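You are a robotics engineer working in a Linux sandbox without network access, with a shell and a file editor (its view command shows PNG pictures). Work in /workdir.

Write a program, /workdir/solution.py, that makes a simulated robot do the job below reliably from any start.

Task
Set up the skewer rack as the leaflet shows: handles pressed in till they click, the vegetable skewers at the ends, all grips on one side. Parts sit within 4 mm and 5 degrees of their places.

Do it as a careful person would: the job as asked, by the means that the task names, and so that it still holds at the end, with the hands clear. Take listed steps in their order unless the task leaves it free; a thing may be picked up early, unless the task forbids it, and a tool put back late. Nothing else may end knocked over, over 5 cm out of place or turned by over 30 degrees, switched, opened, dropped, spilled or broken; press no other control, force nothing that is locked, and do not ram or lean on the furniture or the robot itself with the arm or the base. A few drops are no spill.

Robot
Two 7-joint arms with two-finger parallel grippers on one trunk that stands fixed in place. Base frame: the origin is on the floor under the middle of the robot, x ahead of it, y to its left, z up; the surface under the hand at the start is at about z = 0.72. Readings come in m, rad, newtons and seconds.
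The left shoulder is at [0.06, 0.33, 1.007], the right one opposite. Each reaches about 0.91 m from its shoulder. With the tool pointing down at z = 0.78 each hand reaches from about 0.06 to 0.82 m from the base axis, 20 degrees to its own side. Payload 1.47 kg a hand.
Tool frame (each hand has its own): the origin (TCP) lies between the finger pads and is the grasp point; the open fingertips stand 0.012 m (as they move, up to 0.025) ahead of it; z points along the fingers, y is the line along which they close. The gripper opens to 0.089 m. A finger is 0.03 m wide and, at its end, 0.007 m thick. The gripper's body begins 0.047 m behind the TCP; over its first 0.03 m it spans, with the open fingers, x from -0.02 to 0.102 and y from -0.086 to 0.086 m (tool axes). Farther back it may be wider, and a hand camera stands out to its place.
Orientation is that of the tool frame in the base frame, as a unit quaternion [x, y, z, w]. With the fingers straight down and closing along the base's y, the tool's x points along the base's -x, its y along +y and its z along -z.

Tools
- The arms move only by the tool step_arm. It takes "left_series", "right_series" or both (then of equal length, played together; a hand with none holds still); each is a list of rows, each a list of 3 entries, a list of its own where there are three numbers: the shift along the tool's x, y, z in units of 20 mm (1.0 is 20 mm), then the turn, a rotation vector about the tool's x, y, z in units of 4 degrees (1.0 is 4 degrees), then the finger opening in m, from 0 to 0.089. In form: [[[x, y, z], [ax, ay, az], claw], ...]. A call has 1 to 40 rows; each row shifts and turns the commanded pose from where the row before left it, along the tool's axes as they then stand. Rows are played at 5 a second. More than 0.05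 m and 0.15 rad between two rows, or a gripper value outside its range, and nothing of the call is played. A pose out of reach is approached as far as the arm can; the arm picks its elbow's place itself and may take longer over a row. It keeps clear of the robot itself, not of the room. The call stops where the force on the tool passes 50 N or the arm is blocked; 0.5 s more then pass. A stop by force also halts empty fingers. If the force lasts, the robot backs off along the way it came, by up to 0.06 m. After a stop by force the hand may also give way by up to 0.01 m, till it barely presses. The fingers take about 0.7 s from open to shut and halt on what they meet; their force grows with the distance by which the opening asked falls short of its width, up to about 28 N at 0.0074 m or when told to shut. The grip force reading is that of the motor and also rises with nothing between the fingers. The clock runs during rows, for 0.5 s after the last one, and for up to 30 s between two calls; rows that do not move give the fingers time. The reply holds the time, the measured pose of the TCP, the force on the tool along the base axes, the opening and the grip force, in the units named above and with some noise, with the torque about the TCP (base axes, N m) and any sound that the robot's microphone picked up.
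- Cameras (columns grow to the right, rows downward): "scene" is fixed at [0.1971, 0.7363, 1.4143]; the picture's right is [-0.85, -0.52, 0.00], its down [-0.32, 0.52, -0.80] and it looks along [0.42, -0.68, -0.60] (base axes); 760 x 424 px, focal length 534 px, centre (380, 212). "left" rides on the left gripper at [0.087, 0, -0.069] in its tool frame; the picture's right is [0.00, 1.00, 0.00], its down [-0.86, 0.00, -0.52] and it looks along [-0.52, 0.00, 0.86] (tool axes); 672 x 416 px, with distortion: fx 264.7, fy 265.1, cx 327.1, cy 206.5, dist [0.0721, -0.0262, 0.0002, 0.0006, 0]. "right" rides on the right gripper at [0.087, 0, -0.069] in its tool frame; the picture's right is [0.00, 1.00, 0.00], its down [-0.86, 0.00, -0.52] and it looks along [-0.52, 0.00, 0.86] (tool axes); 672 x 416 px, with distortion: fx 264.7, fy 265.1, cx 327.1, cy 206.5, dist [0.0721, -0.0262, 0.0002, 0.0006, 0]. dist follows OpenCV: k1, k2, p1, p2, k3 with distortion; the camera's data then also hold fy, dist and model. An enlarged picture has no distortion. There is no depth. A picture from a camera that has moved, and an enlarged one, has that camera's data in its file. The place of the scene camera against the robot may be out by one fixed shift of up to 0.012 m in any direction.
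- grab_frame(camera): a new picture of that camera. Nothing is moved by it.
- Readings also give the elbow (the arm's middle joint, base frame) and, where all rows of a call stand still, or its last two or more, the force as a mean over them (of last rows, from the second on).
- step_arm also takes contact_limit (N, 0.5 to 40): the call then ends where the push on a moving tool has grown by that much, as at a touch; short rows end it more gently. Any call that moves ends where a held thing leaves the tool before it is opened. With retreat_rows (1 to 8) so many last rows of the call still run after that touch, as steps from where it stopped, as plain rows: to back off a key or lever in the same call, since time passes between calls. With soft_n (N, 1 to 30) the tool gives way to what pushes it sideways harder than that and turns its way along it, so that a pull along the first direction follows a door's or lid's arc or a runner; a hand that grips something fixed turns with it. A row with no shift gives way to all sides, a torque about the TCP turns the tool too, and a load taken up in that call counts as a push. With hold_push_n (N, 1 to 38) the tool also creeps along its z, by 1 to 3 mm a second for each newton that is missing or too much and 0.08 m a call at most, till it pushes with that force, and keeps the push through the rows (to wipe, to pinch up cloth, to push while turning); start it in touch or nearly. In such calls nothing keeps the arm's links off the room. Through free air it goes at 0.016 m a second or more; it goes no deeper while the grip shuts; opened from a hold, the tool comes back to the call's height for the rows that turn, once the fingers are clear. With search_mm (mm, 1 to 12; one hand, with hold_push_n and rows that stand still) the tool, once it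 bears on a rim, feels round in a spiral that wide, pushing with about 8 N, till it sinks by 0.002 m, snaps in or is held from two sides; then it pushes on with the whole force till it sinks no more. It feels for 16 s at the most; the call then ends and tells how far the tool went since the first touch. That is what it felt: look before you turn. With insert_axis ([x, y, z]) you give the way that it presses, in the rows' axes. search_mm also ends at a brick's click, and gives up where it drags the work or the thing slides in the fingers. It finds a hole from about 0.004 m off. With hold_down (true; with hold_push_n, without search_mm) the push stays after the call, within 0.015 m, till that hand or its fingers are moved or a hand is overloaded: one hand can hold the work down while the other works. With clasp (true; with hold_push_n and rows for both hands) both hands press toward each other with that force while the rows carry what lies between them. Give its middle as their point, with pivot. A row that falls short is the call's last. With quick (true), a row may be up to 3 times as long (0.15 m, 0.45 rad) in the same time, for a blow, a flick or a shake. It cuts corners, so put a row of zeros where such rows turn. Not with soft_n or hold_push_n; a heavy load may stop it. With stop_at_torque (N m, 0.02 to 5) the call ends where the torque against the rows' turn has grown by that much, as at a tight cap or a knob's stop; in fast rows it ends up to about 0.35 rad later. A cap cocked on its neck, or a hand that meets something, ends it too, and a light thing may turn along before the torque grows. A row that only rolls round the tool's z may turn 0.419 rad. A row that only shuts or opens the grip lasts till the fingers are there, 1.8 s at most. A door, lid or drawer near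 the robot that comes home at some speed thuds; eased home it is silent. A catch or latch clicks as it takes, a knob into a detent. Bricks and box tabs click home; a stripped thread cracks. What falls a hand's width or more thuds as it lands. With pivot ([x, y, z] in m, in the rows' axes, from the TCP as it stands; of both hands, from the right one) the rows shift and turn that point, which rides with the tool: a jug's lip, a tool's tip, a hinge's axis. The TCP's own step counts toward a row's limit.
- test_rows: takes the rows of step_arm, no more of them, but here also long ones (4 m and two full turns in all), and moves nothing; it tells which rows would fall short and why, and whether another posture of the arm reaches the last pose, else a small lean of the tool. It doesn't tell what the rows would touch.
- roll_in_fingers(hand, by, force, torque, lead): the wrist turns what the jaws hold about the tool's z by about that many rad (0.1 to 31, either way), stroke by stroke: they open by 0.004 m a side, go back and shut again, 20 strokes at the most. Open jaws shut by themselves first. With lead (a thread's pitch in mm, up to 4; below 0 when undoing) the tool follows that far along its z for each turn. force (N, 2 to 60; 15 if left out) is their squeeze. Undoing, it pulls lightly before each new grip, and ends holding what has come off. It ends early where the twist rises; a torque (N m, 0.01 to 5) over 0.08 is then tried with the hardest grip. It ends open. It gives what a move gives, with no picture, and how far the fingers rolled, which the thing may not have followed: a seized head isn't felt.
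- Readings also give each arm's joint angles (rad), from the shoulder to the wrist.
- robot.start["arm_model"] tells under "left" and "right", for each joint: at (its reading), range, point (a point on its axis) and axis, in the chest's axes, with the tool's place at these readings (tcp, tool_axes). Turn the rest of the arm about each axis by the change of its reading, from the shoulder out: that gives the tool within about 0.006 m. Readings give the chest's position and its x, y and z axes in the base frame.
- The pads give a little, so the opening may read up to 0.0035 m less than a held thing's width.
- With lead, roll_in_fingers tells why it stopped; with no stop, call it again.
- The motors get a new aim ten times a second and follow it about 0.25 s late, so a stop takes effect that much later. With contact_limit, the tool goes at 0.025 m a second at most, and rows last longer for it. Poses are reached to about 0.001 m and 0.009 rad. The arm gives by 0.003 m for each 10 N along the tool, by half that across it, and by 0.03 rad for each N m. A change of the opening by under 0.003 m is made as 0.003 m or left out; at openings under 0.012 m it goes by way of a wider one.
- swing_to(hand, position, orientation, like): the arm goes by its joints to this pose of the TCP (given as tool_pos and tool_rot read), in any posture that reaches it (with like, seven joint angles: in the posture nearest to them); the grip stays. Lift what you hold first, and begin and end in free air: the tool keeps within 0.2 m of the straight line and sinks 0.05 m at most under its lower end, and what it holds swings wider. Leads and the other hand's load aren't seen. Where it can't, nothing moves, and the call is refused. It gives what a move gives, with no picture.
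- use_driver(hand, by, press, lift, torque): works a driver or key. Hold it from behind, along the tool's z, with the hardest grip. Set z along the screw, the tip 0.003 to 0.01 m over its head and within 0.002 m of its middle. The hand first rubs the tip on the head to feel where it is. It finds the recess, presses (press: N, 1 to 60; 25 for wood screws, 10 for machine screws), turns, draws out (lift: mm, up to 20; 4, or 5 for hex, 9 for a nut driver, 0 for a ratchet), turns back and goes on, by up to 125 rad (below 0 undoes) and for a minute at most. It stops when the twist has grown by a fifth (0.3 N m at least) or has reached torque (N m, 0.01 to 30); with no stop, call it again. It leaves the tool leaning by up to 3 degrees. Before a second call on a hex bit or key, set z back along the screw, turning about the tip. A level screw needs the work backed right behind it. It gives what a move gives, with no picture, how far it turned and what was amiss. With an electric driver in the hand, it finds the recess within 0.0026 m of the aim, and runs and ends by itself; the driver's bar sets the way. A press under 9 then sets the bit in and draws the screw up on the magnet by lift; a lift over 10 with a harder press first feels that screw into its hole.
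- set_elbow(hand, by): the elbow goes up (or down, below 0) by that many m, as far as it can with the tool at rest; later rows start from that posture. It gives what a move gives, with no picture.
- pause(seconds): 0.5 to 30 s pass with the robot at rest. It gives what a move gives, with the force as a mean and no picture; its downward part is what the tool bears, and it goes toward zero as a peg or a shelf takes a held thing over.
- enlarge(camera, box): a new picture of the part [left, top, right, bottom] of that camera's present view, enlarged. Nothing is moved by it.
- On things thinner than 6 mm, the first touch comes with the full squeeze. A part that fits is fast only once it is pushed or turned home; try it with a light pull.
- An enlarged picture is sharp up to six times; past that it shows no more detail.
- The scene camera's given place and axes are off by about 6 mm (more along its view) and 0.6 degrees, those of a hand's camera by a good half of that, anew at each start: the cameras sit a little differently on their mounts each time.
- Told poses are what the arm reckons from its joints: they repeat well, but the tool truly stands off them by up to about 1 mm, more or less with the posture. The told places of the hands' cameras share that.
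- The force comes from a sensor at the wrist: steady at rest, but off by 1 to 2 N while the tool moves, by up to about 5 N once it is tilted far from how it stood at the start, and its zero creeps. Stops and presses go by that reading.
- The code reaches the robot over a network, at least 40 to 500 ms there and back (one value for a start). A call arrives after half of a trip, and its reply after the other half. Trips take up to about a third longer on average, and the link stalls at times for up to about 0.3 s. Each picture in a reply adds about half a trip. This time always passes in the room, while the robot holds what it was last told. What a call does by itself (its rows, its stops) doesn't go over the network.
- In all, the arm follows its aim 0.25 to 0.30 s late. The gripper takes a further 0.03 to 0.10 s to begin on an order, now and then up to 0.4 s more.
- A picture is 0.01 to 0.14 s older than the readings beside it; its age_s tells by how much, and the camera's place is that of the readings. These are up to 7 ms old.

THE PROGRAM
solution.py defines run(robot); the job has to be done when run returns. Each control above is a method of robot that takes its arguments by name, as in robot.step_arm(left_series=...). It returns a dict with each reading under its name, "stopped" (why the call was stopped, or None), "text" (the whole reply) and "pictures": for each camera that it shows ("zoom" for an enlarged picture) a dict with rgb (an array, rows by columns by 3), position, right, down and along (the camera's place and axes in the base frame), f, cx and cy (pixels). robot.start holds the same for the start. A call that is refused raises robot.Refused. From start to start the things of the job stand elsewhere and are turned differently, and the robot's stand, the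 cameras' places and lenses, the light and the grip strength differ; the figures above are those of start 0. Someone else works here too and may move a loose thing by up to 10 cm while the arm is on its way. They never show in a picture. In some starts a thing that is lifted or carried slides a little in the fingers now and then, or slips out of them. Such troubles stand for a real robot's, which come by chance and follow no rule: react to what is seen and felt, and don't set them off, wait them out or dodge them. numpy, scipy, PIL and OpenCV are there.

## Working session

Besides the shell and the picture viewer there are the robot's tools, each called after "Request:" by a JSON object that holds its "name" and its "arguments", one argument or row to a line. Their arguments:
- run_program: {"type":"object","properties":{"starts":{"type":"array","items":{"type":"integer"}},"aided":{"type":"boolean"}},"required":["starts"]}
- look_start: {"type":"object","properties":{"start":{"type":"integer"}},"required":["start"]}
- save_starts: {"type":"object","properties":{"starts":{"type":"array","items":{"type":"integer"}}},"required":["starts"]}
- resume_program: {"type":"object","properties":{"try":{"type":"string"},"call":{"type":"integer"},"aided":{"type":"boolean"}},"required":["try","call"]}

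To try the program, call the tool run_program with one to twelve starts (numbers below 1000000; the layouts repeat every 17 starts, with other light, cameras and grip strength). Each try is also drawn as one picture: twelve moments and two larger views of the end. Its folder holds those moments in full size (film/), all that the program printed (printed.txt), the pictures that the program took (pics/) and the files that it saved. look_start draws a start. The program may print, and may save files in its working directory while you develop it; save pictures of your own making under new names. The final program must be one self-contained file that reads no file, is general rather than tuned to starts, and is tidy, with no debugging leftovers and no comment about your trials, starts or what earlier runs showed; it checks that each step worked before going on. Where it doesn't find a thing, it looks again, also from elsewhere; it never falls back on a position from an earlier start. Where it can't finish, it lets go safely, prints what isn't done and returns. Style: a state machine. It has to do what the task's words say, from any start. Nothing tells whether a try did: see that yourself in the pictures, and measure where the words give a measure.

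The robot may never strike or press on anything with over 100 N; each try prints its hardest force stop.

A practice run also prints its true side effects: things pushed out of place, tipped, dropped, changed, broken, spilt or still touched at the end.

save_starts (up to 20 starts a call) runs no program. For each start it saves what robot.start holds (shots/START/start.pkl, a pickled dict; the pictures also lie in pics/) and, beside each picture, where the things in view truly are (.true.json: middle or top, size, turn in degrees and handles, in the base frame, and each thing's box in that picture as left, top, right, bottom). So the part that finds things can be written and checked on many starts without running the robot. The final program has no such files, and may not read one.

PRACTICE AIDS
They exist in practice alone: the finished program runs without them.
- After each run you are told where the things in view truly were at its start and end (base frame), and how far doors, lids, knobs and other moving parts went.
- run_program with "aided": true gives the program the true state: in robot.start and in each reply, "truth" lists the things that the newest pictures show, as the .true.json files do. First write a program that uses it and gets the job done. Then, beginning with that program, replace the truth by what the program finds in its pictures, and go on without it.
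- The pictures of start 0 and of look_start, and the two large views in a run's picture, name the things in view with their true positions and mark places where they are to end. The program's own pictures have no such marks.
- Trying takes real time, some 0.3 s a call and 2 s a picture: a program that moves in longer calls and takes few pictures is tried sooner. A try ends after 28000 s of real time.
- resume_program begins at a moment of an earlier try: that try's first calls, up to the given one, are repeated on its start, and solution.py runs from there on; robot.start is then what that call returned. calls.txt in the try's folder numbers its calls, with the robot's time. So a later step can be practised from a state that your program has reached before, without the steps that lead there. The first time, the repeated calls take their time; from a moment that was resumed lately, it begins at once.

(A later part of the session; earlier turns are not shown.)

```bash
cd /workdir; cat src/d1_view.py src/d2_fit.py
```

```text
# ------------------------------------------------------------------------------------- pictures

def doubt(shift, turn):
    """How far a pose may be off along and about its three axes, from millimetres and degrees."""
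    return np.maximum(np.r_[np.ones(3) * shift / 1000, np.ones(3) * turn * DEG], 1e-6)


SURE = doubt(0, 0)


class Body:
    """A thing, where it is believed to be, and how far that may be off, turning about a pivot."""

    def __init__(self, model, frame, spread=SURE, pivot=(0, 0, 0)):
        self.model, self.pose, self.guess = model, frame, frame
        self.spread, self.pivot = spread, pose(*pivot)

    def corners(self):
        return apply(self.pose, self.model.corners)

    def points(self):
        return apply(self.pose, self.model.edges[:, :3])

    def contains(self, points, margin):
        """Which of the points lie in one of its boxes, grown by the margin."""
        local, boxes = apply(inverse(self.pose), points)[:, None], self.model.boxes
        return ((local > boxes[:, 0] - margin) & (local < boxes[:, 1] + margin)).all(axis=2).any(axis=1)

    def departure(self):
        return between(self.guess @ self.pivot, self.pose @ self.pivot)

    def moved(self, vector):
        return self.pose @ self.pivot @ step(vector) @ inverse(self.pivot)

    def leverage(self, points, normals):
        """How far each kind of move carries the points along their normals."""
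        local = inverse(self.pose @ self.pivot)
        normals = normals @ local[:3, :3].T
        return np.c_[normals, np.cross(apply(local, points), normals)]


def hidden(points, eye, bodies):
    """Which of the points lie behind a box of the bodies, seen from the eye."""
    result = np.zeros(len(points), bool)
    for body in bodies:
        local = inverse(body.pose)
        starts, end = apply(local, points)[:, None], apply(local, eye)
        rays = np.where(abs(end - starts) < 1e-9, 1e-9, end - starts)
        enter = (body.model.boxes[:, 0] + 0.0009 - starts) / rays
        leave = (body.model.boxes[:, 1] - 0.0009 - starts) / rays
        first, last = np.minimum(enter, leave).max(axis=2), np.maximum(enter, leave).min(axis=2)
        result |= (np.maximum(first, 0) < np.minimum(last, 1)).any(axis=1)
    return result


def ramp(values, low, high):
    return np.clip((values - low) / (high - low), 0, 1)


def blurred(image, sigma):
    return cv2.GaussianBlur(image, (0, 0), sigma)


def rarity(directions):
    """Weights that add up to 1 and favour the rare ones among directions, given as complex numbers."""
    weights = 1 / (np.sum(np.outer(directions, directions.conj()).real ** 8, axis=1) + 0.1 * len(directions))
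    return weights / max(weights.sum(), 1e-9)


def slopes(image):
    return np.dstack([cv2.Sobel(image, cv2.CV_32F, 1, 0), cv2.Sobel(image, cv2.CV_32F, 0, 1)]) / 8


def sample(image, pixels):
    """The image's values at a table of pixels; nothing outside it."""
    return np.atleast_3d(cv2.remap(image, pixels.astype(np.float32), None, cv2.INTER_LINEAR))


class View:
    """A picture without distortion, the camera that took it, and the hands that may be in the way."""

    def __init__(self, picture, tint, mount, hands):
        self.told = np.eye(4)
        self.told[:3, :3] = Rotation.from_matrix(np.c_[picture["right"], picture["down"], picture["along"]]).as_matrix()
        self.told[:3, 3] = picture["position"]
        self.mount, self.slip, self.hands = mount, Body(None, np.eye(4)), hands
        self.focal, self.centre = picture["f"], np.array([picture["cx"], picture["cy"]])
        self.rgb = blurred(np.minimum(picture["rgb"] / (255 * tint), 1 / tint.max()).astype(np.float32), 0.7)
        self.size = np.array(self.rgb.shape[1::-1])
        total = self.rgb.sum(axis=2)
        self.darkness = -np.sqrt(total)
        self.warmth = 2 * (self.rgb[..., 0] - self.rgb[..., 2]) / (total + 0.25)
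        self.slopes = np.dstack([slopes(self.warmth), slopes(self.darkness)])
        self.cache = {}

    @property
    def pose(self):
        """The told pose, corrected for how the camera sits and for how the arm stood."""
        return self.told @ self.mount.pose @ self.slip.pose

    def shift(self, seen, known):
        """Corrects the camera's pose so that a thing seen at one pose appears at the known one."""
        self.slip.pose = self.slip.pose @ inverse(self.pose) @ known @ inverse(seen) @ self.pose

    def project(self, points):
        """The pixels of the points, and the size of a pixel there."""
        local = apply(inverse(self.pose), points)
        size = np.maximum(local[..., 2], 1e-3) / self.focal
        return local[..., :2] / size[..., None] + self.centre, size

    def shows(self, points, bodies):
        pixels, size = self.project(points)
        inside = ((pixels > 3) & (pixels < self.size - 4)).all(axis=1) & (size * self.focal > 0.02)
        inside[inside] = ~hidden(points[inside], self.pose[:3, 3], [*bodies, *self.hands])
        return inside

    def colours(self, points):
        """The picture's colours at those of the points that it shows."""
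        return sample(self.rgb, self.project(points[self.shows(points, [])])[0][None])[0]

    def outline(self, body):
        """The points of a body's edges that face the right way, their outward normals, cues and scatters."""
        edges, turn = body.model.edges, body.pose[:3, :3].T
        axes, tangents = apply(body.pose, edges[:, :3]), edges[:, 3:6] @ turn
        across = np.cross(tangents, unit(self.pose[:3, 3] - axes))
        clear = np.tile(np.linalg.norm(across, axis=1) > 0.25, 2)
        edges, axes, normals = np.tile(edges, (2, 1)), np.tile(axes, (2, 1)), unit(np.vstack([across, -across]))
        keep = clear & (np.sum(normals * (edges[:, 6:9] @ turn), axis=1) > edges[:, 10] - 1e-3)
        return (axes + edges[:, 9:10] * normals)[keep], normals[keep], edges[keep, 11].astype(int), edges[keep, 12]

    def directions(self, normals):
        """The normals of edges as they lie in the picture."""
        return unit(normals @ self.pose[:3, :2])

    def measure(self, body, bodies, reach):
        """Looks across a body's visible outline for the nearest clear edges.

        Gives the outline's points and normals, the edges' distances and clearness, and the noise.
        """
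        outline = self.outline(body)
        points, normals, cues, scatter = (values[self.shows(outline[0], bodies)] for values in outline)
        if not len(points):
            return points, normals, scatter, scatter, scatter
        pixel = self.project(points)[1]
        noise = np.hypot(scatter, 0.5 * pixel)
        reach = np.maximum(reach, 3 * noise)
        count = int(np.clip(1.4 * np.max(reach / pixel), 6, 60))
        steps, stride = np.arange(-count - 1, count + 2), reach / count
        values = sample(self.slopes, self.project(points[:, None] + (stride[:, None] * steps)[..., None] * normals[:, None])[0])
        direction = self.directions(normals)[:, None]
        warmer, darker = -np.sum(values[..., :2] * direction, axis=2), -np.sum(values[..., 2:] * direction, axis=2)
        response = np.choose(cues[:, None], [np.hypot(warmer, darker), warmer, darker])
        before, middle, after = response[:, :-2], response[:, 1:-1], response[:, 2:]
        peaks = np.where((middle >= before) & (middle > after), np.maximum(middle, 0), 0)
        best = np.arange(len(points)), np.argmax(np.sqrt(peaks) * np.exp(-(steps[1:-1] / count) ** 2), axis=1)
        fraction = (after - before)[best] / np.maximum(2 * (2 * middle - before - after)[best], 1e-9)
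        distance = (steps[1:-1][best[1]] + np.clip(fraction, -0.5, 0.5)) * stride
        return points, normals, distance, ramp(peaks[best], 0.006, 0.025), noise

    def evidence(self, cue, blur):
        """A map of where a cue shows: an edge's direction, doubled if its sign is unknown, or a colour."""
        if (cue, blur) not in self.cache:
            if blur:
                found = blurred(self.evidence(cue, 0), blur) * (max(1, blur / 1.5) if cue < RED else 1)
            elif cue in COLOURS:
                hsv = cv2.cvtColor(self.rgb, cv2.COLOR_RGB2HSV)
                hsv[..., 0] = (hsv[..., 0] + 180) % 360 - 180
                (low, high), soft = np.array(COLOURS[cue], np.float32).T, np.array([4, 0.07, 0.07], np.float32)
                found = np.dstack([ramp(np.minimum(hsv - low, high - hsv) / soft, -1, 1).min(axis=2)] * 2)
            else:
                warmer, darker = np.moveaxis(-self.slopes.view(np.complex64), 2, 0)
                found = [warmer ** 2 + darker ** 2, warmer, darker][cue]
                found = found / (abs(found) + [0.02 ** 2, 0.02, 0.02][cue])
                found = np.dstack([found.real, found.imag])
            self.cache[cue, blur] = found
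        return self.cache[cue, blur]

    def witnesses(self, body, bodies, count):
        """Points of a body that the picture should show, their cues and weights, and the share in sight.

        An edge's weight holds its direction as a complex number. Rare directions and colours weigh more.
        """
        points, normals, cues, _ = self.outline(body)
        shown = np.flatnonzero(self.shows(points, bodies) if bodies else np.ones(len(points)))
        share = len(shown) / len(points)
        shown = shown[np.linspace(0, len(shown) - 1, min(count, len(shown))).astype(int)]
        directions = self.directions(normals[shown]) @ (1, 1j)
        patches = apply(body.pose, body.model.patches[:, :3])
        seen = self.shows(patches, [other for other in bodies if other is not body]) if bodies else slice(None)
        colours = body.model.patches[seen, 3].astype(int)
        tints = 1 / (np.sum(colours[:, None] == colours, axis=1) + 2)
        tints *= 0.3 / max(tints.sum(), 0.6)
        directions *= np.where(cues[shown] == CONTRAST, directions, 1) * rarity(directions) * (1 - tints.sum())
        return np.vstack([points[shown], patches[seen]]), np.r_[cues[shown], colours], np.r_[directions, tints], share

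    def likeness(self, body, bodies, frames, blur, count=120):
        """How well the picture shows a body at each of the frames near its pose, and the share in sight."""
        points, cues, weights, share = self.witnesses(body, bodies, count)
        points = np.c_[apply(inverse(body.pose), points), np.ones(len(points))]
        local = (inverse(self.pose) @ frames)[:, :3].astype(np.float32) @ points.T.astype(np.float32)
        pixels = np.moveaxis(self.focal * local[:, :2] / np.maximum(local[:, 2:], 1e-3), 1, 2) + self.centre.astype(np.float32)
        blur = np.clip(2.0 ** np.round(np.log2(blur / self.project(body.corners().mean(axis=0))[1])), 1, 16)
        scores = np.zeros(len(frames))
        for cue in np.unique(cues):
            values, weight = sample(self.evidence(cue, blur), pixels[:, cues == cue]), weights[cues == cue]
            size = abs(weight)
            scores += np.minimum(values[..., 0] * (weight.real / size) + values[..., 1] * (weight.imag / size), 1) @ size
        return scores, share

    def agreement(self, body, bodies):
        """How closely a body's outline lies on the picture's edges; what is out of sight counts for little."""
        _, normals, distance, clearness, noise = self.measure(body, bodies, 0.003)
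        closeness = rarity(self.directions(normals) @ (1, 1j)) @ (clearness * np.exp(-0.35 * (distance / noise) ** 2))
        scores, share = self.likeness(body, bodies, body.pose[None], 0.0005)
        return share * (0.6 * closeness + 0.4 * scores[0]) + (1 - share) * 0.22
# -------------------------------------------------------------------------------------- fitting

EDGE_KINSHIP = 8.0    # so many neighbouring points of an edge tell no more than one


def fit(views, bodies, others=(), reaches=(0.002, 0.001, 0.001), cameras=()):
    """Moves the bodies and cameras, within their doubts, till the outlines lie on the pictures' edges."""
    unknowns = [*bodies, *cameras]
    columns = {body: slice(6 * index, 6 * index + 6) for index, body in enumerate(unknowns)}
    spread = np.concatenate([body.spread for body in unknowns])
    for reach in reaches:
        tables = []
        for view, body in itertools.product(views, bodies):
            points, normals, distance, clearness, noise = view.measure(body, [*bodies, *others], reach)
            rates = np.zeros((len(points), len(spread)))
            rates[:, columns[body]] = body.leverage(points, normals)
            for part in (view.mount, view.slip):
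                if part in columns:
                    rates[:, columns[part]] = -Body(None, view.pose, pivot=part.pivot[:3, 3]).leverage(points, normals)
            tables.append((rates * spread, distance, clearness, noise))
        rates, distance, clearness, noise = map(np.concatenate, zip(*tables))
        departure = np.concatenate([body.departure() for body in unknowns]) / spread
        change = np.zeros(len(spread))
        for slack in reach * np.array([1.0, 0.5, 0.25, 0.12]):
            misfit = (distance - rates @ change) / np.maximum(1.5 * noise, slack)
            weights = clearness / (1 + misfit ** 2) ** 2 / noise ** 2 / EDGE_KINSHIP
            knowledge = rates.T @ (rates * weights[:, None]) + np.eye(len(spread))
            change = np.linalg.solve(knowledge, rates.T @ (weights * distance) - departure)
        for body in unknowns:
            body.pose = body.moved((change * spread)[columns[body]])


def likeness(views, body, others, frames, blur):
    """How well the pictures together show a body at each of the frames, and how much of it they show."""
    scores, shares = zip(*(view.likeness(body, [body, *others], frames, blur) for view in views))
    return np.array(shares) @ np.array(scores) / max(sum(shares), 1e-9), max(shares)


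def support(views, body, others=()):
    """How well the pictures bear out a body's pose; nothing if they show too little of it."""
    scores, share = likeness(views, body, others, body.pose[None], 0.0005)
    return scores[0] * ramp(share, 0.05, 0.15)


def home_in(views, body, others=()):
    """Tries poses all over a body's doubt, then ever closer around the best, and moves it to the very best."""
    random = np.random.default_rng(0)
    lever = np.linalg.norm(np.cross(body.model.corners[:, None] - body.pivot[:3, 3], np.eye(3)), axis=2).max(axis=0)
    moves = np.vstack([np.zeros(6), random.normal(size=(1200, 6)) * body.spread])
    for blur in (0.003, 0.002, 0.001, 0.0007):
        scores = likeness(views, body, others, body.moved(moves), blur)[0] - 0.004 * np.sum((moves / body.spread) ** 2, axis=1)
        best = moves[np.argsort(-scores)[:30]]
        jitter = np.minimum(body.spread, blur / np.r_[1.5, 1.5, 1.5, lever])
        moves = np.vstack([best, np.repeat(best, 20, axis=0) + random.normal(size=(600, 6)) * jitter])
    body.pose = body.moved(best[0])


def sweep(views, model, attitude, centre, radius, count, heights=(0.0,), grain=0.006):
    """The poses around a centre at which the pictures best show a thing that lies in an attitude, best first."""
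    line, found, best = np.arange(-radius, radius, grain), [], []
    offsets = np.array([(x, y, z, 0, 0, 0) for x in line for y in line for z in heights if np.hypot(x, y) < radius])
    in_sight = np.any([view.shows(offsets[:, :3] + (*centre[:2], TABLE), []) for view in views], axis=0)
    if not in_sight.any():
        return []
    shifts, corners = step(offsets[in_sight]), apply(attitude, model.corners)
    middle, period = corners.mean(axis=0) * (1, 1, 0), model.period if attitude[2, 2] > 0.99 else 2 * np.pi
    for yaw in np.arange(0, period, 1.5 * grain / np.linalg.norm((corners - middle)[:, :2], axis=1).max()):
        body = Body(model, pose(*centre[:2], TABLE, yaw) @ shifted(attitude, -middle))
        frames = shifts @ body.pose
        scores = sum(view.likeness(body, [], frames, grain / 1.2, count=60)[0] for view in views)
        found += [(scores[index], frames[index].copy()) for index in np.argsort(-scores)[:8 * count]]
    for _, frame in sorted(found, key=lambda entry: -entry[0]):
        if len(best) < count and all(gap(model, frame, other) > 4.2 * grain for other in best):
            best.append(frame)
    return best


def gap(model, first, second):
    """How far the corners of a thing lie apart at most between two of its poses."""
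    return np.linalg.norm(apply(first, model.corners) - apply(second, model.corners), axis=1).max()


def refine(views, model, frame, spread, others=(), pivot=(0, 0, 0)):
    """The body near a frame that fits the pictures best, and how well they bear it out."""
    body = Body(model, frame, spread, pivot)
    home_in(views, body, others)
    fit(views, [body], others)
    return body, support(views, body, others)


def credit(views, body, others, twins):
    """How well the pictures bear out a body; less if it sinks into others, nothing if it overlays a twin."""
    points = body.points()
    if any(twin.contains(points, 0.002).mean() > 0.35 for twin in twins):
        return 0.0
    sunk = np.any([points[:, 2] < TABLE - 0.002] + [other.contains(points, -0.001) for other in others], axis=0)
    return np.mean([view.agreement(body, [body, *others]) for view in views]) - 0.5 * sunk.mean()


def likeliest(views, model, frames, shake, others, twins):
    """Refines the frames, then shaken copies of the best; gives the body with the most credit, and that credit."""
    random, found = np.random.default_rng(0), []
    for _ in range(4):
        for frame in frames:
            body = refine(views, model, frame, np.minimum(doubt(4, (7, 7, 4)), 2 * shake), others, model.middle)[0]
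            found.append((body, credit(views, body, others, twins)))
        found.sort(key=lambda entry: -entry[1])
        best = []
        for body, _ in found:
            if len(best) < 3 and all(gap(model, body.pose, other) > 0.02 for other in best):
                best.append(body.pose)
        frames = [Body(model, frame, pivot=random.choice(model.edges)[:3]).moved(random.normal(size=6) * shake * (turn > 0))
                  for frame in best for turn in range(8)]
    return found[0]


def turned_like(frame, example, model):
    """Of the poses at which a thing looks the same, the one that points the way of the example."""
    return frame @ pose(yaw=np.pi) if model.period == np.pi and frame[:3, 0] @ example[:3, 0] < 0 else frame
```

```bash
cd /workdir; cat src/e_plan.py src/e2_views.py
```

```text
# -------------------------------------------------------------------------- how to hold a part

def wall_hold(x, y, top, depth, flip, pitch):
    """The tool's pose on an upright wall; the pads' lowest corner is this deep below its top."""
    frame = pose(x, y, top - depth + PAD_HALF_WIDTH * abs(np.sin(pitch)), flip, 0, np.pi)
    return frame @ pose(x=0.4 * depth * np.sin(pitch), pitch=pitch) @ pose(z=-FINGERTIP)


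def bar_hold(x, z, overlap, flip, pitch, roll):
    """The tool's pose on a level bar; the fingertips reach this far past its axis."""
    return pose(x, 0, z, flip, 0, np.pi + roll) @ pose(pitch=pitch) @ pose(z=overlap - FINGERTIP)


def holds(kind, fallen):
    """The ways to hold a part for seating it, as (cost, pose of the tool in the part's frame).

    A part that has fallen may call for awkward ones.
    """
    flips, found = (0.0, np.pi), []
    if kind == "pan":
        for side, flip, pitch, x in itertools.product((-1, 1), flips, range(0, 45, 5), (0, 0.02, 0.04)):
            depth = 0.017 + 0.005 * np.sin(pitch * DEG)
            hold = wall_hold(-x * np.cos(flip), side * 0.057, PAN[2], depth, flip, pitch * DEG)
            found.append(((pitch / 25) ** 2 + (x / 0.025) ** 2, hold))
    elif kind == "rail":
        for flip, pitch, x in itertools.product(flips, range(-10, 40, 5), (0, -0.03, 0.03) if fallen else (0,)):
            found.append(((pitch / 20) ** 2 + (x / 0.03) ** 2, wall_hold(x, 0, RAIL[2], 0.029, flip, pitch * DEG)))
    elif kind == "handle":
        for flip, pitch, roll in itertools.product(flips, range(-10, 25, 5), range(-30, 35, 5)):
            hold = bar_hold(0, HANDLE_GRIP_HEIGHT, 0.019, flip, pitch * DEG, roll * DEG)
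            found.append(((pitch / 15) ** 2 + (roll / 15) ** 2, hold))
    else:
        for flip, pitch, roll in itertools.product(flips[:1 + fallen], range(-16 * fallen, 20, 4), range(-16, 20, 4)):
            overlap = 0.009 - PAD_HALF_WIDTH * abs(np.sin(pitch * DEG)) - 0.018 * abs(np.sin(roll * DEG))
            if overlap > 0.0038:
                hold = bar_hold(0.002, 0, overlap, flip, pitch * DEG, roll * DEG)
                found.append(((pitch / 12) ** 2 + (roll / 12) ** 2 + flip, hold))
    return sorted(found, key=lambda entry: entry[0])


def flat_holds(kind):
    """The ways to pick up what lies on its side: a rail by its edges, a handle by a post."""
    found = []
    for face, flip, side in itertools.product((-1, 1), (0, np.pi), (-1, 1)):
        onto = pose(roll=face * np.pi / 2) @ pose(yaw=flip)
        if kind == "rail":
            found += [((x / 0.04) ** 2, pose(side * x, 0, RAIL[2] / 2) @ onto @ pose(z=-0.0135)) for x in (0.03, 0.05)]
        else:
            for pitch, roll in itertools.product((-20, 0, 20), (-25, 0, 25)):
                lean = pose(yaw=np.pi / 2, roll=roll * DEG) @ pose(pitch=pitch * DEG)
                hold = pose(side * HOLE[1], 0, 0.035) @ onto @ lean @ pose(z=0.007 - FINGERTIP)
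                found.append(((pitch / 20) ** 2 + (roll / 20) ** 2, hold))
    return found


def meeting_places(giver):
    """Poses in the air at which a part leans toward the arm that is to take it over."""
    return [pose(0.46, 0, TABLE + 0.19, yaw * DEG, 0, giver.sign * 45 * DEG) @ pose(yaw=flip)
            for yaw, flip in itertools.product((0, -20, 20), (0, np.pi))]


def base_holds():
    """The ways to take the base by one of its walls."""
    sides = [wall_hold(0, y, BASE[2], 0.011, flip, pitch * DEG)
             for y, flip, pitch in itertools.product((-SLOT_Y, SLOT_Y), (0, np.pi), (0, 10))]
    ends = [pose(x, yaw=np.pi / 2) @ wall_hold(0, 0, BASE[2], 0.011, flip, 0)
            for x, flip in itertools.product((-0.122, 0.122), (0, np.pi))]
    return sides + ends


def leaflet_steps(base, left, right):
    """The parts in the leaflet's order, each with the poses on the base that it may have.

    Of two like parts the far one comes first, and the skewers' grips face the right arm.
    """
    def far_first(points, arm):
        return sorted(points, key=lambda point: -length(apply(base, point) - arm.shoulder))

    floor, flips = RECESS[2], (0, np.pi)
    steps = [("pan", [pose(0, 0, floor, flip) for flip in flips])]
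    for point in far_first([(0, -SLOT_Y, floor), (0, SLOT_Y, floor)], left):
        steps.append(("rail", [pose(*point, flip) for flip in flips]))
    for point in far_first([(-HOLE[0], 0, 0.009), (HOLE[0], 0, 0.009)], left):
        steps.append(("handle", [pose(*point, flip - np.pi / 2) for flip in flips]))
    side = far_first([-Y, Y], right)[1][1]
    for kind, notches in (("lamb", NOTCHES[1:-1]), ("vegetable", (NOTCHES[0], NOTCHES[-1]))):
        for point in far_first([(x, side * np.mean(FOOD), 0.058) for x in notches], right):
            steps.append((kind, [pose(*point, -side * np.pi / 2)]))
    return steps


def lead_in(goal):
    """The pose from which the open fingers slide onto a hold, as nearly from above as they can."""
    return shifted(goal, 0.032 * unit(UP - goal[2, 1] * goal[:3, 1]))


def effort(arm, frame):
    """The strain of working at a pose and just above it."""
    return max(arm.strain(frame), arm.strain(raised(frame, 0.08))) if frame[2, 2] < -0.5 else np.inf


def crowding(hand, frame, obstacles):
    """A cost for how many points of the obstacles, and of the table, lie within the hand at a pose."""
    lowest = min(apply(frame, list(itertools.product(*box.T)))[:, 2].min() for box in hand.boxes)
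    return 2 * np.sqrt(Body(hand, frame).contains(obstacles, 0.001).sum()) + 1000 * max(0.0, TABLE - lowest)


def best_plan(arm, ways, opening, source, places, around_source, around_places, misses=()):
    """The cost of the best way to take a part from its source to one of the places, its hold and that place.

    It shuns the tool's poses at which the part has been missed before.
    """
    hand, plans = hand_model(opening, with_camera=True), [(np.inf, None, None)]
    for cost, hold in ways:
        grasp = source @ hold
        cost += effort(arm, grasp) + sum(3 for miss in misses if length(between(miss, grasp) / doubt(15, 12)) < 1)
        if np.isfinite(cost):
            cost += crowding(hand, grasp, around_source)
            for place in places:
                strain = effort(arm, place @ hold) + 0.1 * abs(arm.twist(place @ hold) - arm.twist(grasp))
                if np.isfinite(strain):
                    plans.append((cost + strain + crowding(hand, place @ hold, around_places), hold, place))
    return min(plans, key=lambda plan: plan[0])
# ------------------------------------------------------------------------------ where to look from

CAMERA_PLACE = np.array([0.087, 0.0, -0.069])    # in the tool's frame
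CAMERA_AXES = np.array([[0, 1, 0], [-0.856, 0, -0.517], [-0.517, 0, 0.856]]).T
SIGHT_ANGLES = np.array([22, 36, 50]) * DEG      # from the tool's z, across what the fingers leave free


def sighted(orientation, target, distance, angle=SIGHT_ANGLES[0]):
    """The tool's pose, turned as given, from which its camera has the target in clear sight."""
    frame, sight = orientation.copy(), np.array([-np.sin(angle), 0.0, np.cos(angle)])
    frame[:3, 3] = target - orientation[:3, :3] @ (CAMERA_PLACE + distance * sight)
    return frame


def view_from_above(arm, target, distance, twist, lean=0.0):
    """A pose that looks down on the target, leaning outward as asked or as the reach needs."""
    span = target - arm.shoulder
    bearing = np.arctan2(span[1], span[0])
    across = np.array([np.sin(bearing), -np.cos(bearing), 0.0])
    for angle in sorted(np.arange(0, 56, 5) * DEG, key=lambda angle: abs(angle - lean)):
        frame = sighted(tool_pose(target, across * angle, bearing + np.pi + twist), target, distance)
        if arm.strain(frame) < 0.6:
            return frame
    raise Setback(f"the {arm.side} arm cannot look at that place")


def side_views(arm, work, target, along):
    """Poses that watch, from the arm's own side, a tool at work on a part lying along a direction; best first."""
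    worker, found = apply(work, HAND_OUTLINE), []
    azimuths, spins = arm.sign * np.arange(40, 170, 10) * DEG, np.arange(-80, 100, 20) * DEG
    for azimuth, elevation, spin, angle in itertools.product(azimuths, (40 * DEG, 48 * DEG), spins, SIGHT_ANGLES):
        orientation = pose(yaw=azimuth + np.pi, pitch=elevation, roll=spin) @ pose(pitch=angle + np.pi / 2)
        end_on = abs(np.cos(azimuth) * along[0] + np.sin(azimuth) * along[1])
        for distance in (0.30, 0.35, 0.40):
            frame = sighted(orientation, target, distance, angle)
            outline = apply(frame, HAND_OUTLINE)
            wrist = frame[:3, 3] - WRIST_BEHIND * frame[:3, 2]
            room = np.linalg.norm(outline[:, None, :2] - worker[None, :, :2], axis=2).min()
            if (outline[:, 2].min() < CLEAR_HEIGHT + 0.015 or outline[:, 0].max() > 0.8 or room < 0.08
                    or arm.sign * wrist[1] < 0.15 or arm.stretch(frame) < 0.28):
                continue
            way = length(frame[:3, 3] - arm.pose[:3, 3]) + 0.1 * abs(arm.twist(frame) - arm.twist(arm.pose))
            found.append((3 * end_on ** 4 + arm.strain(frame) + 0.3 * abs(np.sin(spin)) + 0.5 * angle + 5 * distance + way, frame))
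    return [frame for cost, frame in sorted(found, key=lambda entry: entry[0]) if np.isfinite(cost)]
```

```bash
cd /workdir; cat src/f_bench.py
```

```text
# ------------------------------------------------------------------------- what is on the table

SKEWERS = ("lamb", "vegetable")
AREAS = {"middle": (0.60, 0.03), "left": (0.68, 0.33), "right": (0.62, -0.29)}
FAR_SIDE = 0.17                              # a hand that crosses farther would meet the other one
FIRST_LOOK = {"base": "middle", "holder": "left", "pan": "left", "lamb": "right", "vegetable": "right"}
LYING = collections.defaultdict(pose, {kind: pose(z=0.017) for kind in SKEWERS})
FALLEN = {"pan": ((0, -12, 12), (0, 12, 24), 0.04),      # pitches and rolls in degrees, and the greatest height
          "rail": ((0,), (24, 46, 68, 90, 110), 0.04),
          "handle": ((0, -25, 25), (30, 60, 88, 115), 0.04),
          **{kind: ((0, -8, 8, -16, 16, -25, 25), (0,), 0.07) for kind in SKEWERS}}
CLEAR, FAIR, FAINT = 0.62, 0.45, 0.32        # support for a thing that is surely, probably or possibly there
TRACE = 0.24                                 # support for a thing that the fingers feel
STANDING, FOUND = 0.34, 0.42                 # credit for a fallen part in a slot or seat, and elsewhere
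MOUNT_DOUBT = doubt((3, 3, 8), 0.4)
POSTURE_DOUBT = doubt(0.4, 0.08)             # of a camera, between two postures of its arm
ROUGH = doubt((5, 5, 10), (0.6, 0.6, 3))     # of a thing seen by a camera whose mount is not known yet
RESTING = doubt((4, 4, 1.5), (0.5, 0.7, 2))
SURVEYED = doubt(1.5, 0.15)
IN_SLOT = doubt((1.5, 1.2, 0.7), (2, 0.4, 0.7))


@dataclass(eq=False)
class Part:
    kind: str
    pose: np.ndarray
    slot: np.ndarray = None    # its pose in the holder, as long as it stands there
    seat: np.ndarray = None    # its pose on the base, once it is there
    fallen: bool = False       # whether it may lie anyhow

    @property
    def model(self):
        return MODELS[self.kind]


def apart(first, second):
    """Whether two sightings are of different things."""
    return length(np.subtract(*(apply(thing.pose, thing.model.middle) for thing in (first, second)))) > 0.02


class Bench:
    """What is known of the things on the table, and the ways of looking for them."""

    def __init__(self, robot):
        self.robot = robot
        self.left, self.right = self.arms = Arm(robot, "left"), Arm(robot, "right")
        self.left.other, self.right.other = self.right, self.left
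        self.mounts = {arm: Body(None, np.eye(4), MOUNT_DOUBT) for arm in self.arms}
        self.tints = {arm: np.ones(3) for arm in self.arms}    # how each camera shows grey
        self.calibrated = False
        self.base = self.holder = None
        self.parts = [Part(kind, None, slot) for kind, slots in STOWED.items() for slot in slots]

    def rack(self, without=None):
        """The bodies of the parts that sit on the base."""
        return [Body(part.model, self.base @ part.seat) for part in self.parts if part.seat is not None and part is not without]

    def model(self, kind, without=None):
        """The looks of a thing; the base and the holder with the parts that are on them."""
        if kind not in ("base", "holder"):
            return MODELS[kind]
        model = Model(MODELS[kind].period).include(MODELS[kind], pose())
        for part in self.parts:
            place = part.seat if kind == "base" else part.slot
            if place is not None and part is not without:
                model.include(part.model, place)
                model.period = max(model.period, part.model.period)
        return model

    def fixtures(self, without=None):
        return [Body(self.model("base", without), self.base), Body(self.model("holder", without), self.holder)]

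    def loose(self, without=None):
        """The bodies of the parts that lie about."""
        return [Body(part.model, part.pose) for part in self.parts
                if part.slot is None and part.seat is None and part is not without]

    def move_holder(self, frame):
        self.holder = footprint(frame)
        for part in self.parts:
            if part.slot is not None:
                part.pose = self.holder @ part.slot

    def look(self, arm, points=None):
        """A picture from a hand's camera, enlarged as far as it still shows the points."""
        lens = self.robot.start["pictures"][arm.side]
        size = np.array(lens["rgb"].shape[1::-1])
        low, high = np.zeros(2), size
        if points is not None:
            local = (apply(inverse(arm.pose), points) - CAMERA_PLACE) @ CAMERA_AXES
            pixels = lens["f"] * local[:, :2] / np.maximum(local[:, 2:], 0.03) + (lens["cx"], lens["cy"])
            low, high = np.clip([pixels.min(axis=0) - 22, pixels.max(axis=0) + 22], 0, size)
        half = size / 2 * np.clip(np.max((high - low) / size), 0.25, 1)
        middle = np.clip((low + high) / 2, half, size - half)
        reply = self.robot.enlarge(camera=arm.side, box=np.round([*middle - half, *middle + half]).astype(int).tolist())
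        hands = [Body(hand_model(each.width, with_camera=each is not arm), each.pose) for each in self.arms]
        return View(reply["pictures"]["zoom"], self.tints[arm], self.mounts[arm], hands)

    def nearest_arm(self, place):
        return self.left if place[1] > -0.05 else self.right

    def park(self, arm):
        goal = view_from_above(arm, np.array([0.52, arm.sign * 0.38, TABLE]), 0.36, -arm.sign * 90 * DEG)
        if arm.flipped:
            arm.swing(goal)
        else:
            arm.travel(goal, slack=0.05)

    def make_way(self, arm, goal):
        """Parks the other arm if it is near the place where this one is going, and rights a flipped wrist."""
        other = arm.other
        spans = apply(goal, HAND_OUTLINE)[:, None] - apply(other.pose, np.vstack([HAND_OUTLINE, *other.cargo]))
        if np.linalg.norm(spans[..., :2], axis=2).min() < 0.12 or arm.sign * (other.pose[1, 3] - goal[1, 3]) > 0:
            self.park(other)
        if arm.flipped:
            self.park(arm)

    def look_down(self, arm, target, distance, twist, lean=0.0, points=None):
        goal = view_from_above(arm, target, distance, arm.sign * twist, lean)
        self.make_way(arm, goal)
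        arm.opening = WIDE_OPEN
        arm.travel(goal, slack=0.06)
        return self.look(arm, points)

    def adjust_camera(self, arm):
        """Takes a camera's tint from the grey table, and its place on the hand from how it sees the fingertips."""
        views = [self.look_down(arm, np.r_[AREAS[arm.side], TABLE] - 0.1 * X, 0.36, twist * DEG) for twist in (-30, -60, -90)]
        table = np.array(list(itertools.product(np.arange(0.35, 0.8, 0.01), np.arange(-0.2, 0.2, 0.01), [TABLE])))
        colours = np.vstack([view.colours(table) for view in views]) + 0.01
        self.tints[arm] = np.median(colours / colours.mean(axis=1, keepdims=True), axis=0)
        for view in views:
            view.told, view.hands = inverse(arm.pose) @ view.told, []
        tips, score = refine(views, MODELS["fingertips"], pose(), doubt(3, 0))
        if score > FAIR:
            lens = views[0].told
            self.mounts[arm] = Body(None, inverse(tips.pose @ lens) @ lens, doubt(0.3, 0.4), apply(inverse(lens), 0.003 * Z))

    def is_loose(self, view, body, kind):
        """Whether a sighting is of its kind rather than of a like one, and not of a part on the base."""
        if kind in SKEWERS and kind != max(SKEWERS, key=lambda name: support([view], Body(MODELS[name], body.pose))):
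            return False
        return all(apart(body, other) for other in self.rack() if other.model is body.model)

    def search(self, kind, count=1, around=None, spread=RESTING):
        """Looks down on one part of the table after another; gives the poses at which the kind is seen."""
        first = AREAS[FIRST_LOOK[kind]] if around is None else tuple(around[:2])
        areas = sorted(set(AREAS.values()) - {first}, key=lambda area: length(np.subtract(area, first)))
        model, others = self.model(kind), [] if kind in ("base", "holder") else self.fixtures()
        enough = FAIR if len(model.boxes) > len(MODELS[kind].boxes) else CLEAR - 0.07
        for area, twist in [(first, -90), (first, 0), (first, 90)] + [(area, twist) for area in areas for twist in (-90, 0)]:
            arm, target = self.nearest_arm(area), np.r_[area, TABLE]
            if len(arm.cargo) and abs(area[1]) > FAR_SIDE:
                continue
            view, found = self.look_down(arm.other if len(arm.cargo) else arm, target, 0.42, twist * DEG), []
            frames = sweep([view], model, LYING[kind], target, 0.27, count + 3)
            for body, score in sorted((refine([view], model, frame, spread, others) for frame in frames), key=lambda entry: -entry[1]):
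                if score > enough and self.is_loose(view, body, kind) and all(apart(body, other) for other in found):
                    found.append(body)
            if found:
                return [body.pose for body in found[:count]]
        return []

    def locate(self, kind, **options):
        for frame in self.search(kind, **options):
            return frame
        raise Setback(f"no {kind} is to be seen")

    def find_fallen(self, part, place, seat):
        """Looks from three sides, then closer, for a part that may lie anyhow near a place; its body or None."""
        model, (pitches, rolls, top), fixtures = part.model, FALLEN[part.kind], self.fixtures()
        turns = [pose(pitch=pitch * DEG, roll=roll * DEG) for pitch, roll in itertools.product(pitches, rolls)]
        shake = doubt((12, 2, 4), (0, 6, 2)) if part.kind in SKEWERS else doubt(3, (20, 10, 4))
        stowed = [Body(other.model, other.pose) for other in self.parts if other.slot is not None]
        twins = [body for body in stowed + self.rack() + self.loose(without=part)
                 if length(body.model.corners - model.corners) < 0.001]
        homes = [self.base @ seat] + [self.holder @ slot for slot in STOWED.get(part.kind, ())]
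        views, frames = [], [part.pose, homes[0]]
        for distance, radius, grain in ((0.33, 0.15, 0.008), (0.27, 0.035, 0.005)):
            target = np.r_[place[:2], TABLE + 0.025]
            points = target + (radius + length(model.corners[0] - model.middle)) * np.array([X, Y, -X, -Y])
            views += [self.look_down(self.nearest_arm(place), target, distance, twist * DEG, lean * DEG, points)
                      for twist, lean in ((-110, 20), (0, 0), (110, 20))]
            for home in homes if part.kind in STOWED else ():
                body = refine(views, model, home, 1.3 * IN_SLOT, fixtures)[0]
                if credit(views, body, fixtures, twins) > STANDING:
                    return body
            for turn in turns:
                frames += sweep(views[-3:], model, raised(turn, -apply(turn, model.corners)[:, 2].min()), target, radius,
                                25 // len(turns), np.arange(0, top, 1.7 * grain), grain)
            body, score = likeliest(views, model, frames, shake, fixtures, twins)
            place, frames = apply(body.pose, model.middle), [body.pose]
        return body if score > FOUND and self.is_loose(views[-1], body, part.kind) else None

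    def track(self, view, kind, frame, spread=RESTING, others=(), enough=FAIR):
        """Where a view shows a thing: where it was, or else somewhere around; None if it is not seen."""
        model = self.model(kind)
        best, score = refine([view], model, frame, spread, others)
        if score < CLEAR or kind == "pan":
            for found in sweep([view], model, inverse(footprint(frame)) @ frame, apply(frame, model.middle), 0.13, 3):
                body, rival = refine([view], model, turned_like(found, frame, model), np.maximum(spread, RESTING), others)
                if rival > score + (0.01 if kind == "pan" else 0.05) and self.is_loose(view, body, kind):
                    best, score = body, rival
        return best.pose if score > enough and self.is_loose(view, best, kind) else None

    def track_part(self, view, part):
        """Brings a part's pose up to date from a close view."""
        if part.slot is not None:
            found = self.track(view, "holder", self.holder, enough=FAINT)
            if found is None:
                self.holder = None
                raise Setback("the holder is not where it was")
            self.move_holder(found)
            body, score = refine([view], part.model, part.pose, IN_SLOT, self.fixtures(part))
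            found = body.pose if score > FAINT else None
        else:
            found = self.track(view, part.kind, part.pose, RESTING, self.fixtures(part))
        if found is None:
            part.slot, part.fallen = None, True
            if part.kind not in STOWED:
                self.parts.remove(part)
            raise Setback(f"the {part.kind} is not where it was")
        part.pose = found
        self.parts = [other for other in self.parts if other is part or other.kind != part.kind
                      or other.seat is not None or apart(part, other)]

    def base_has_moved(self, view, others=()):
        found = self.track(view, "base", self.base, SURVEYED, others, FAINT)
        return found is None or gap(MODELS["base"], footprint(found), self.base) > 0.007

    def survey(self, arms):
        """Finds the base and views it from three sides with each arm; gives the views.

        The first survey also tells how the cameras sit on the hands.
        """
        spread, views = RESTING if self.calibrated else 1.5 * ROUGH, []
        found = self.locate("base", around=None if self.base is None else self.base[:3, 3], spread=spread)
        found = footprint(found if self.base is None else turned_like(found, self.base, MODELS["base"]))
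        base = Body(MODELS["base"], found, doubt((20, 20, 0.3), (0.05, 0.05, 10)))
        self.base = found
        for arm, (twist, lean) in itertools.product(arms, ((-115, 0), (0, 25), (115, 0))):
            view = self.look_down(arm, raised(found, BASE[2])[:3, 3], 0.27, twist * DEG, lean * DEG, apply(found, self.model("base").corners))
            seen = self.track(view, "base", found, spread, enough=FAINT)
            if seen is None or gap(base.model, seen, found) > 0.04:
                raise Setback("the base is not where it was")
            view.slip.spread = POSTURE_DOUBT
            view.shift(seen, found)
            views.append(view)
        mounts = [] if self.calibrated else list(self.mounts.values())
        fit(views, [base], self.rack(), (0.003, 0.003, 0.002, 0.001, 0.001), [*mounts, *(view.slip for view in views)])
        if any(length(view.slip.departure() / POSTURE_DOUBT) > 8 for view in views) or support(views, base, self.rack()) < FAIR:
            for mount in mounts:
                mount.pose = mount.guess
            raise Setback("the views of the base do not agree")
        self.base, self.calibrated = footprint(base.pose), True
        return views
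```

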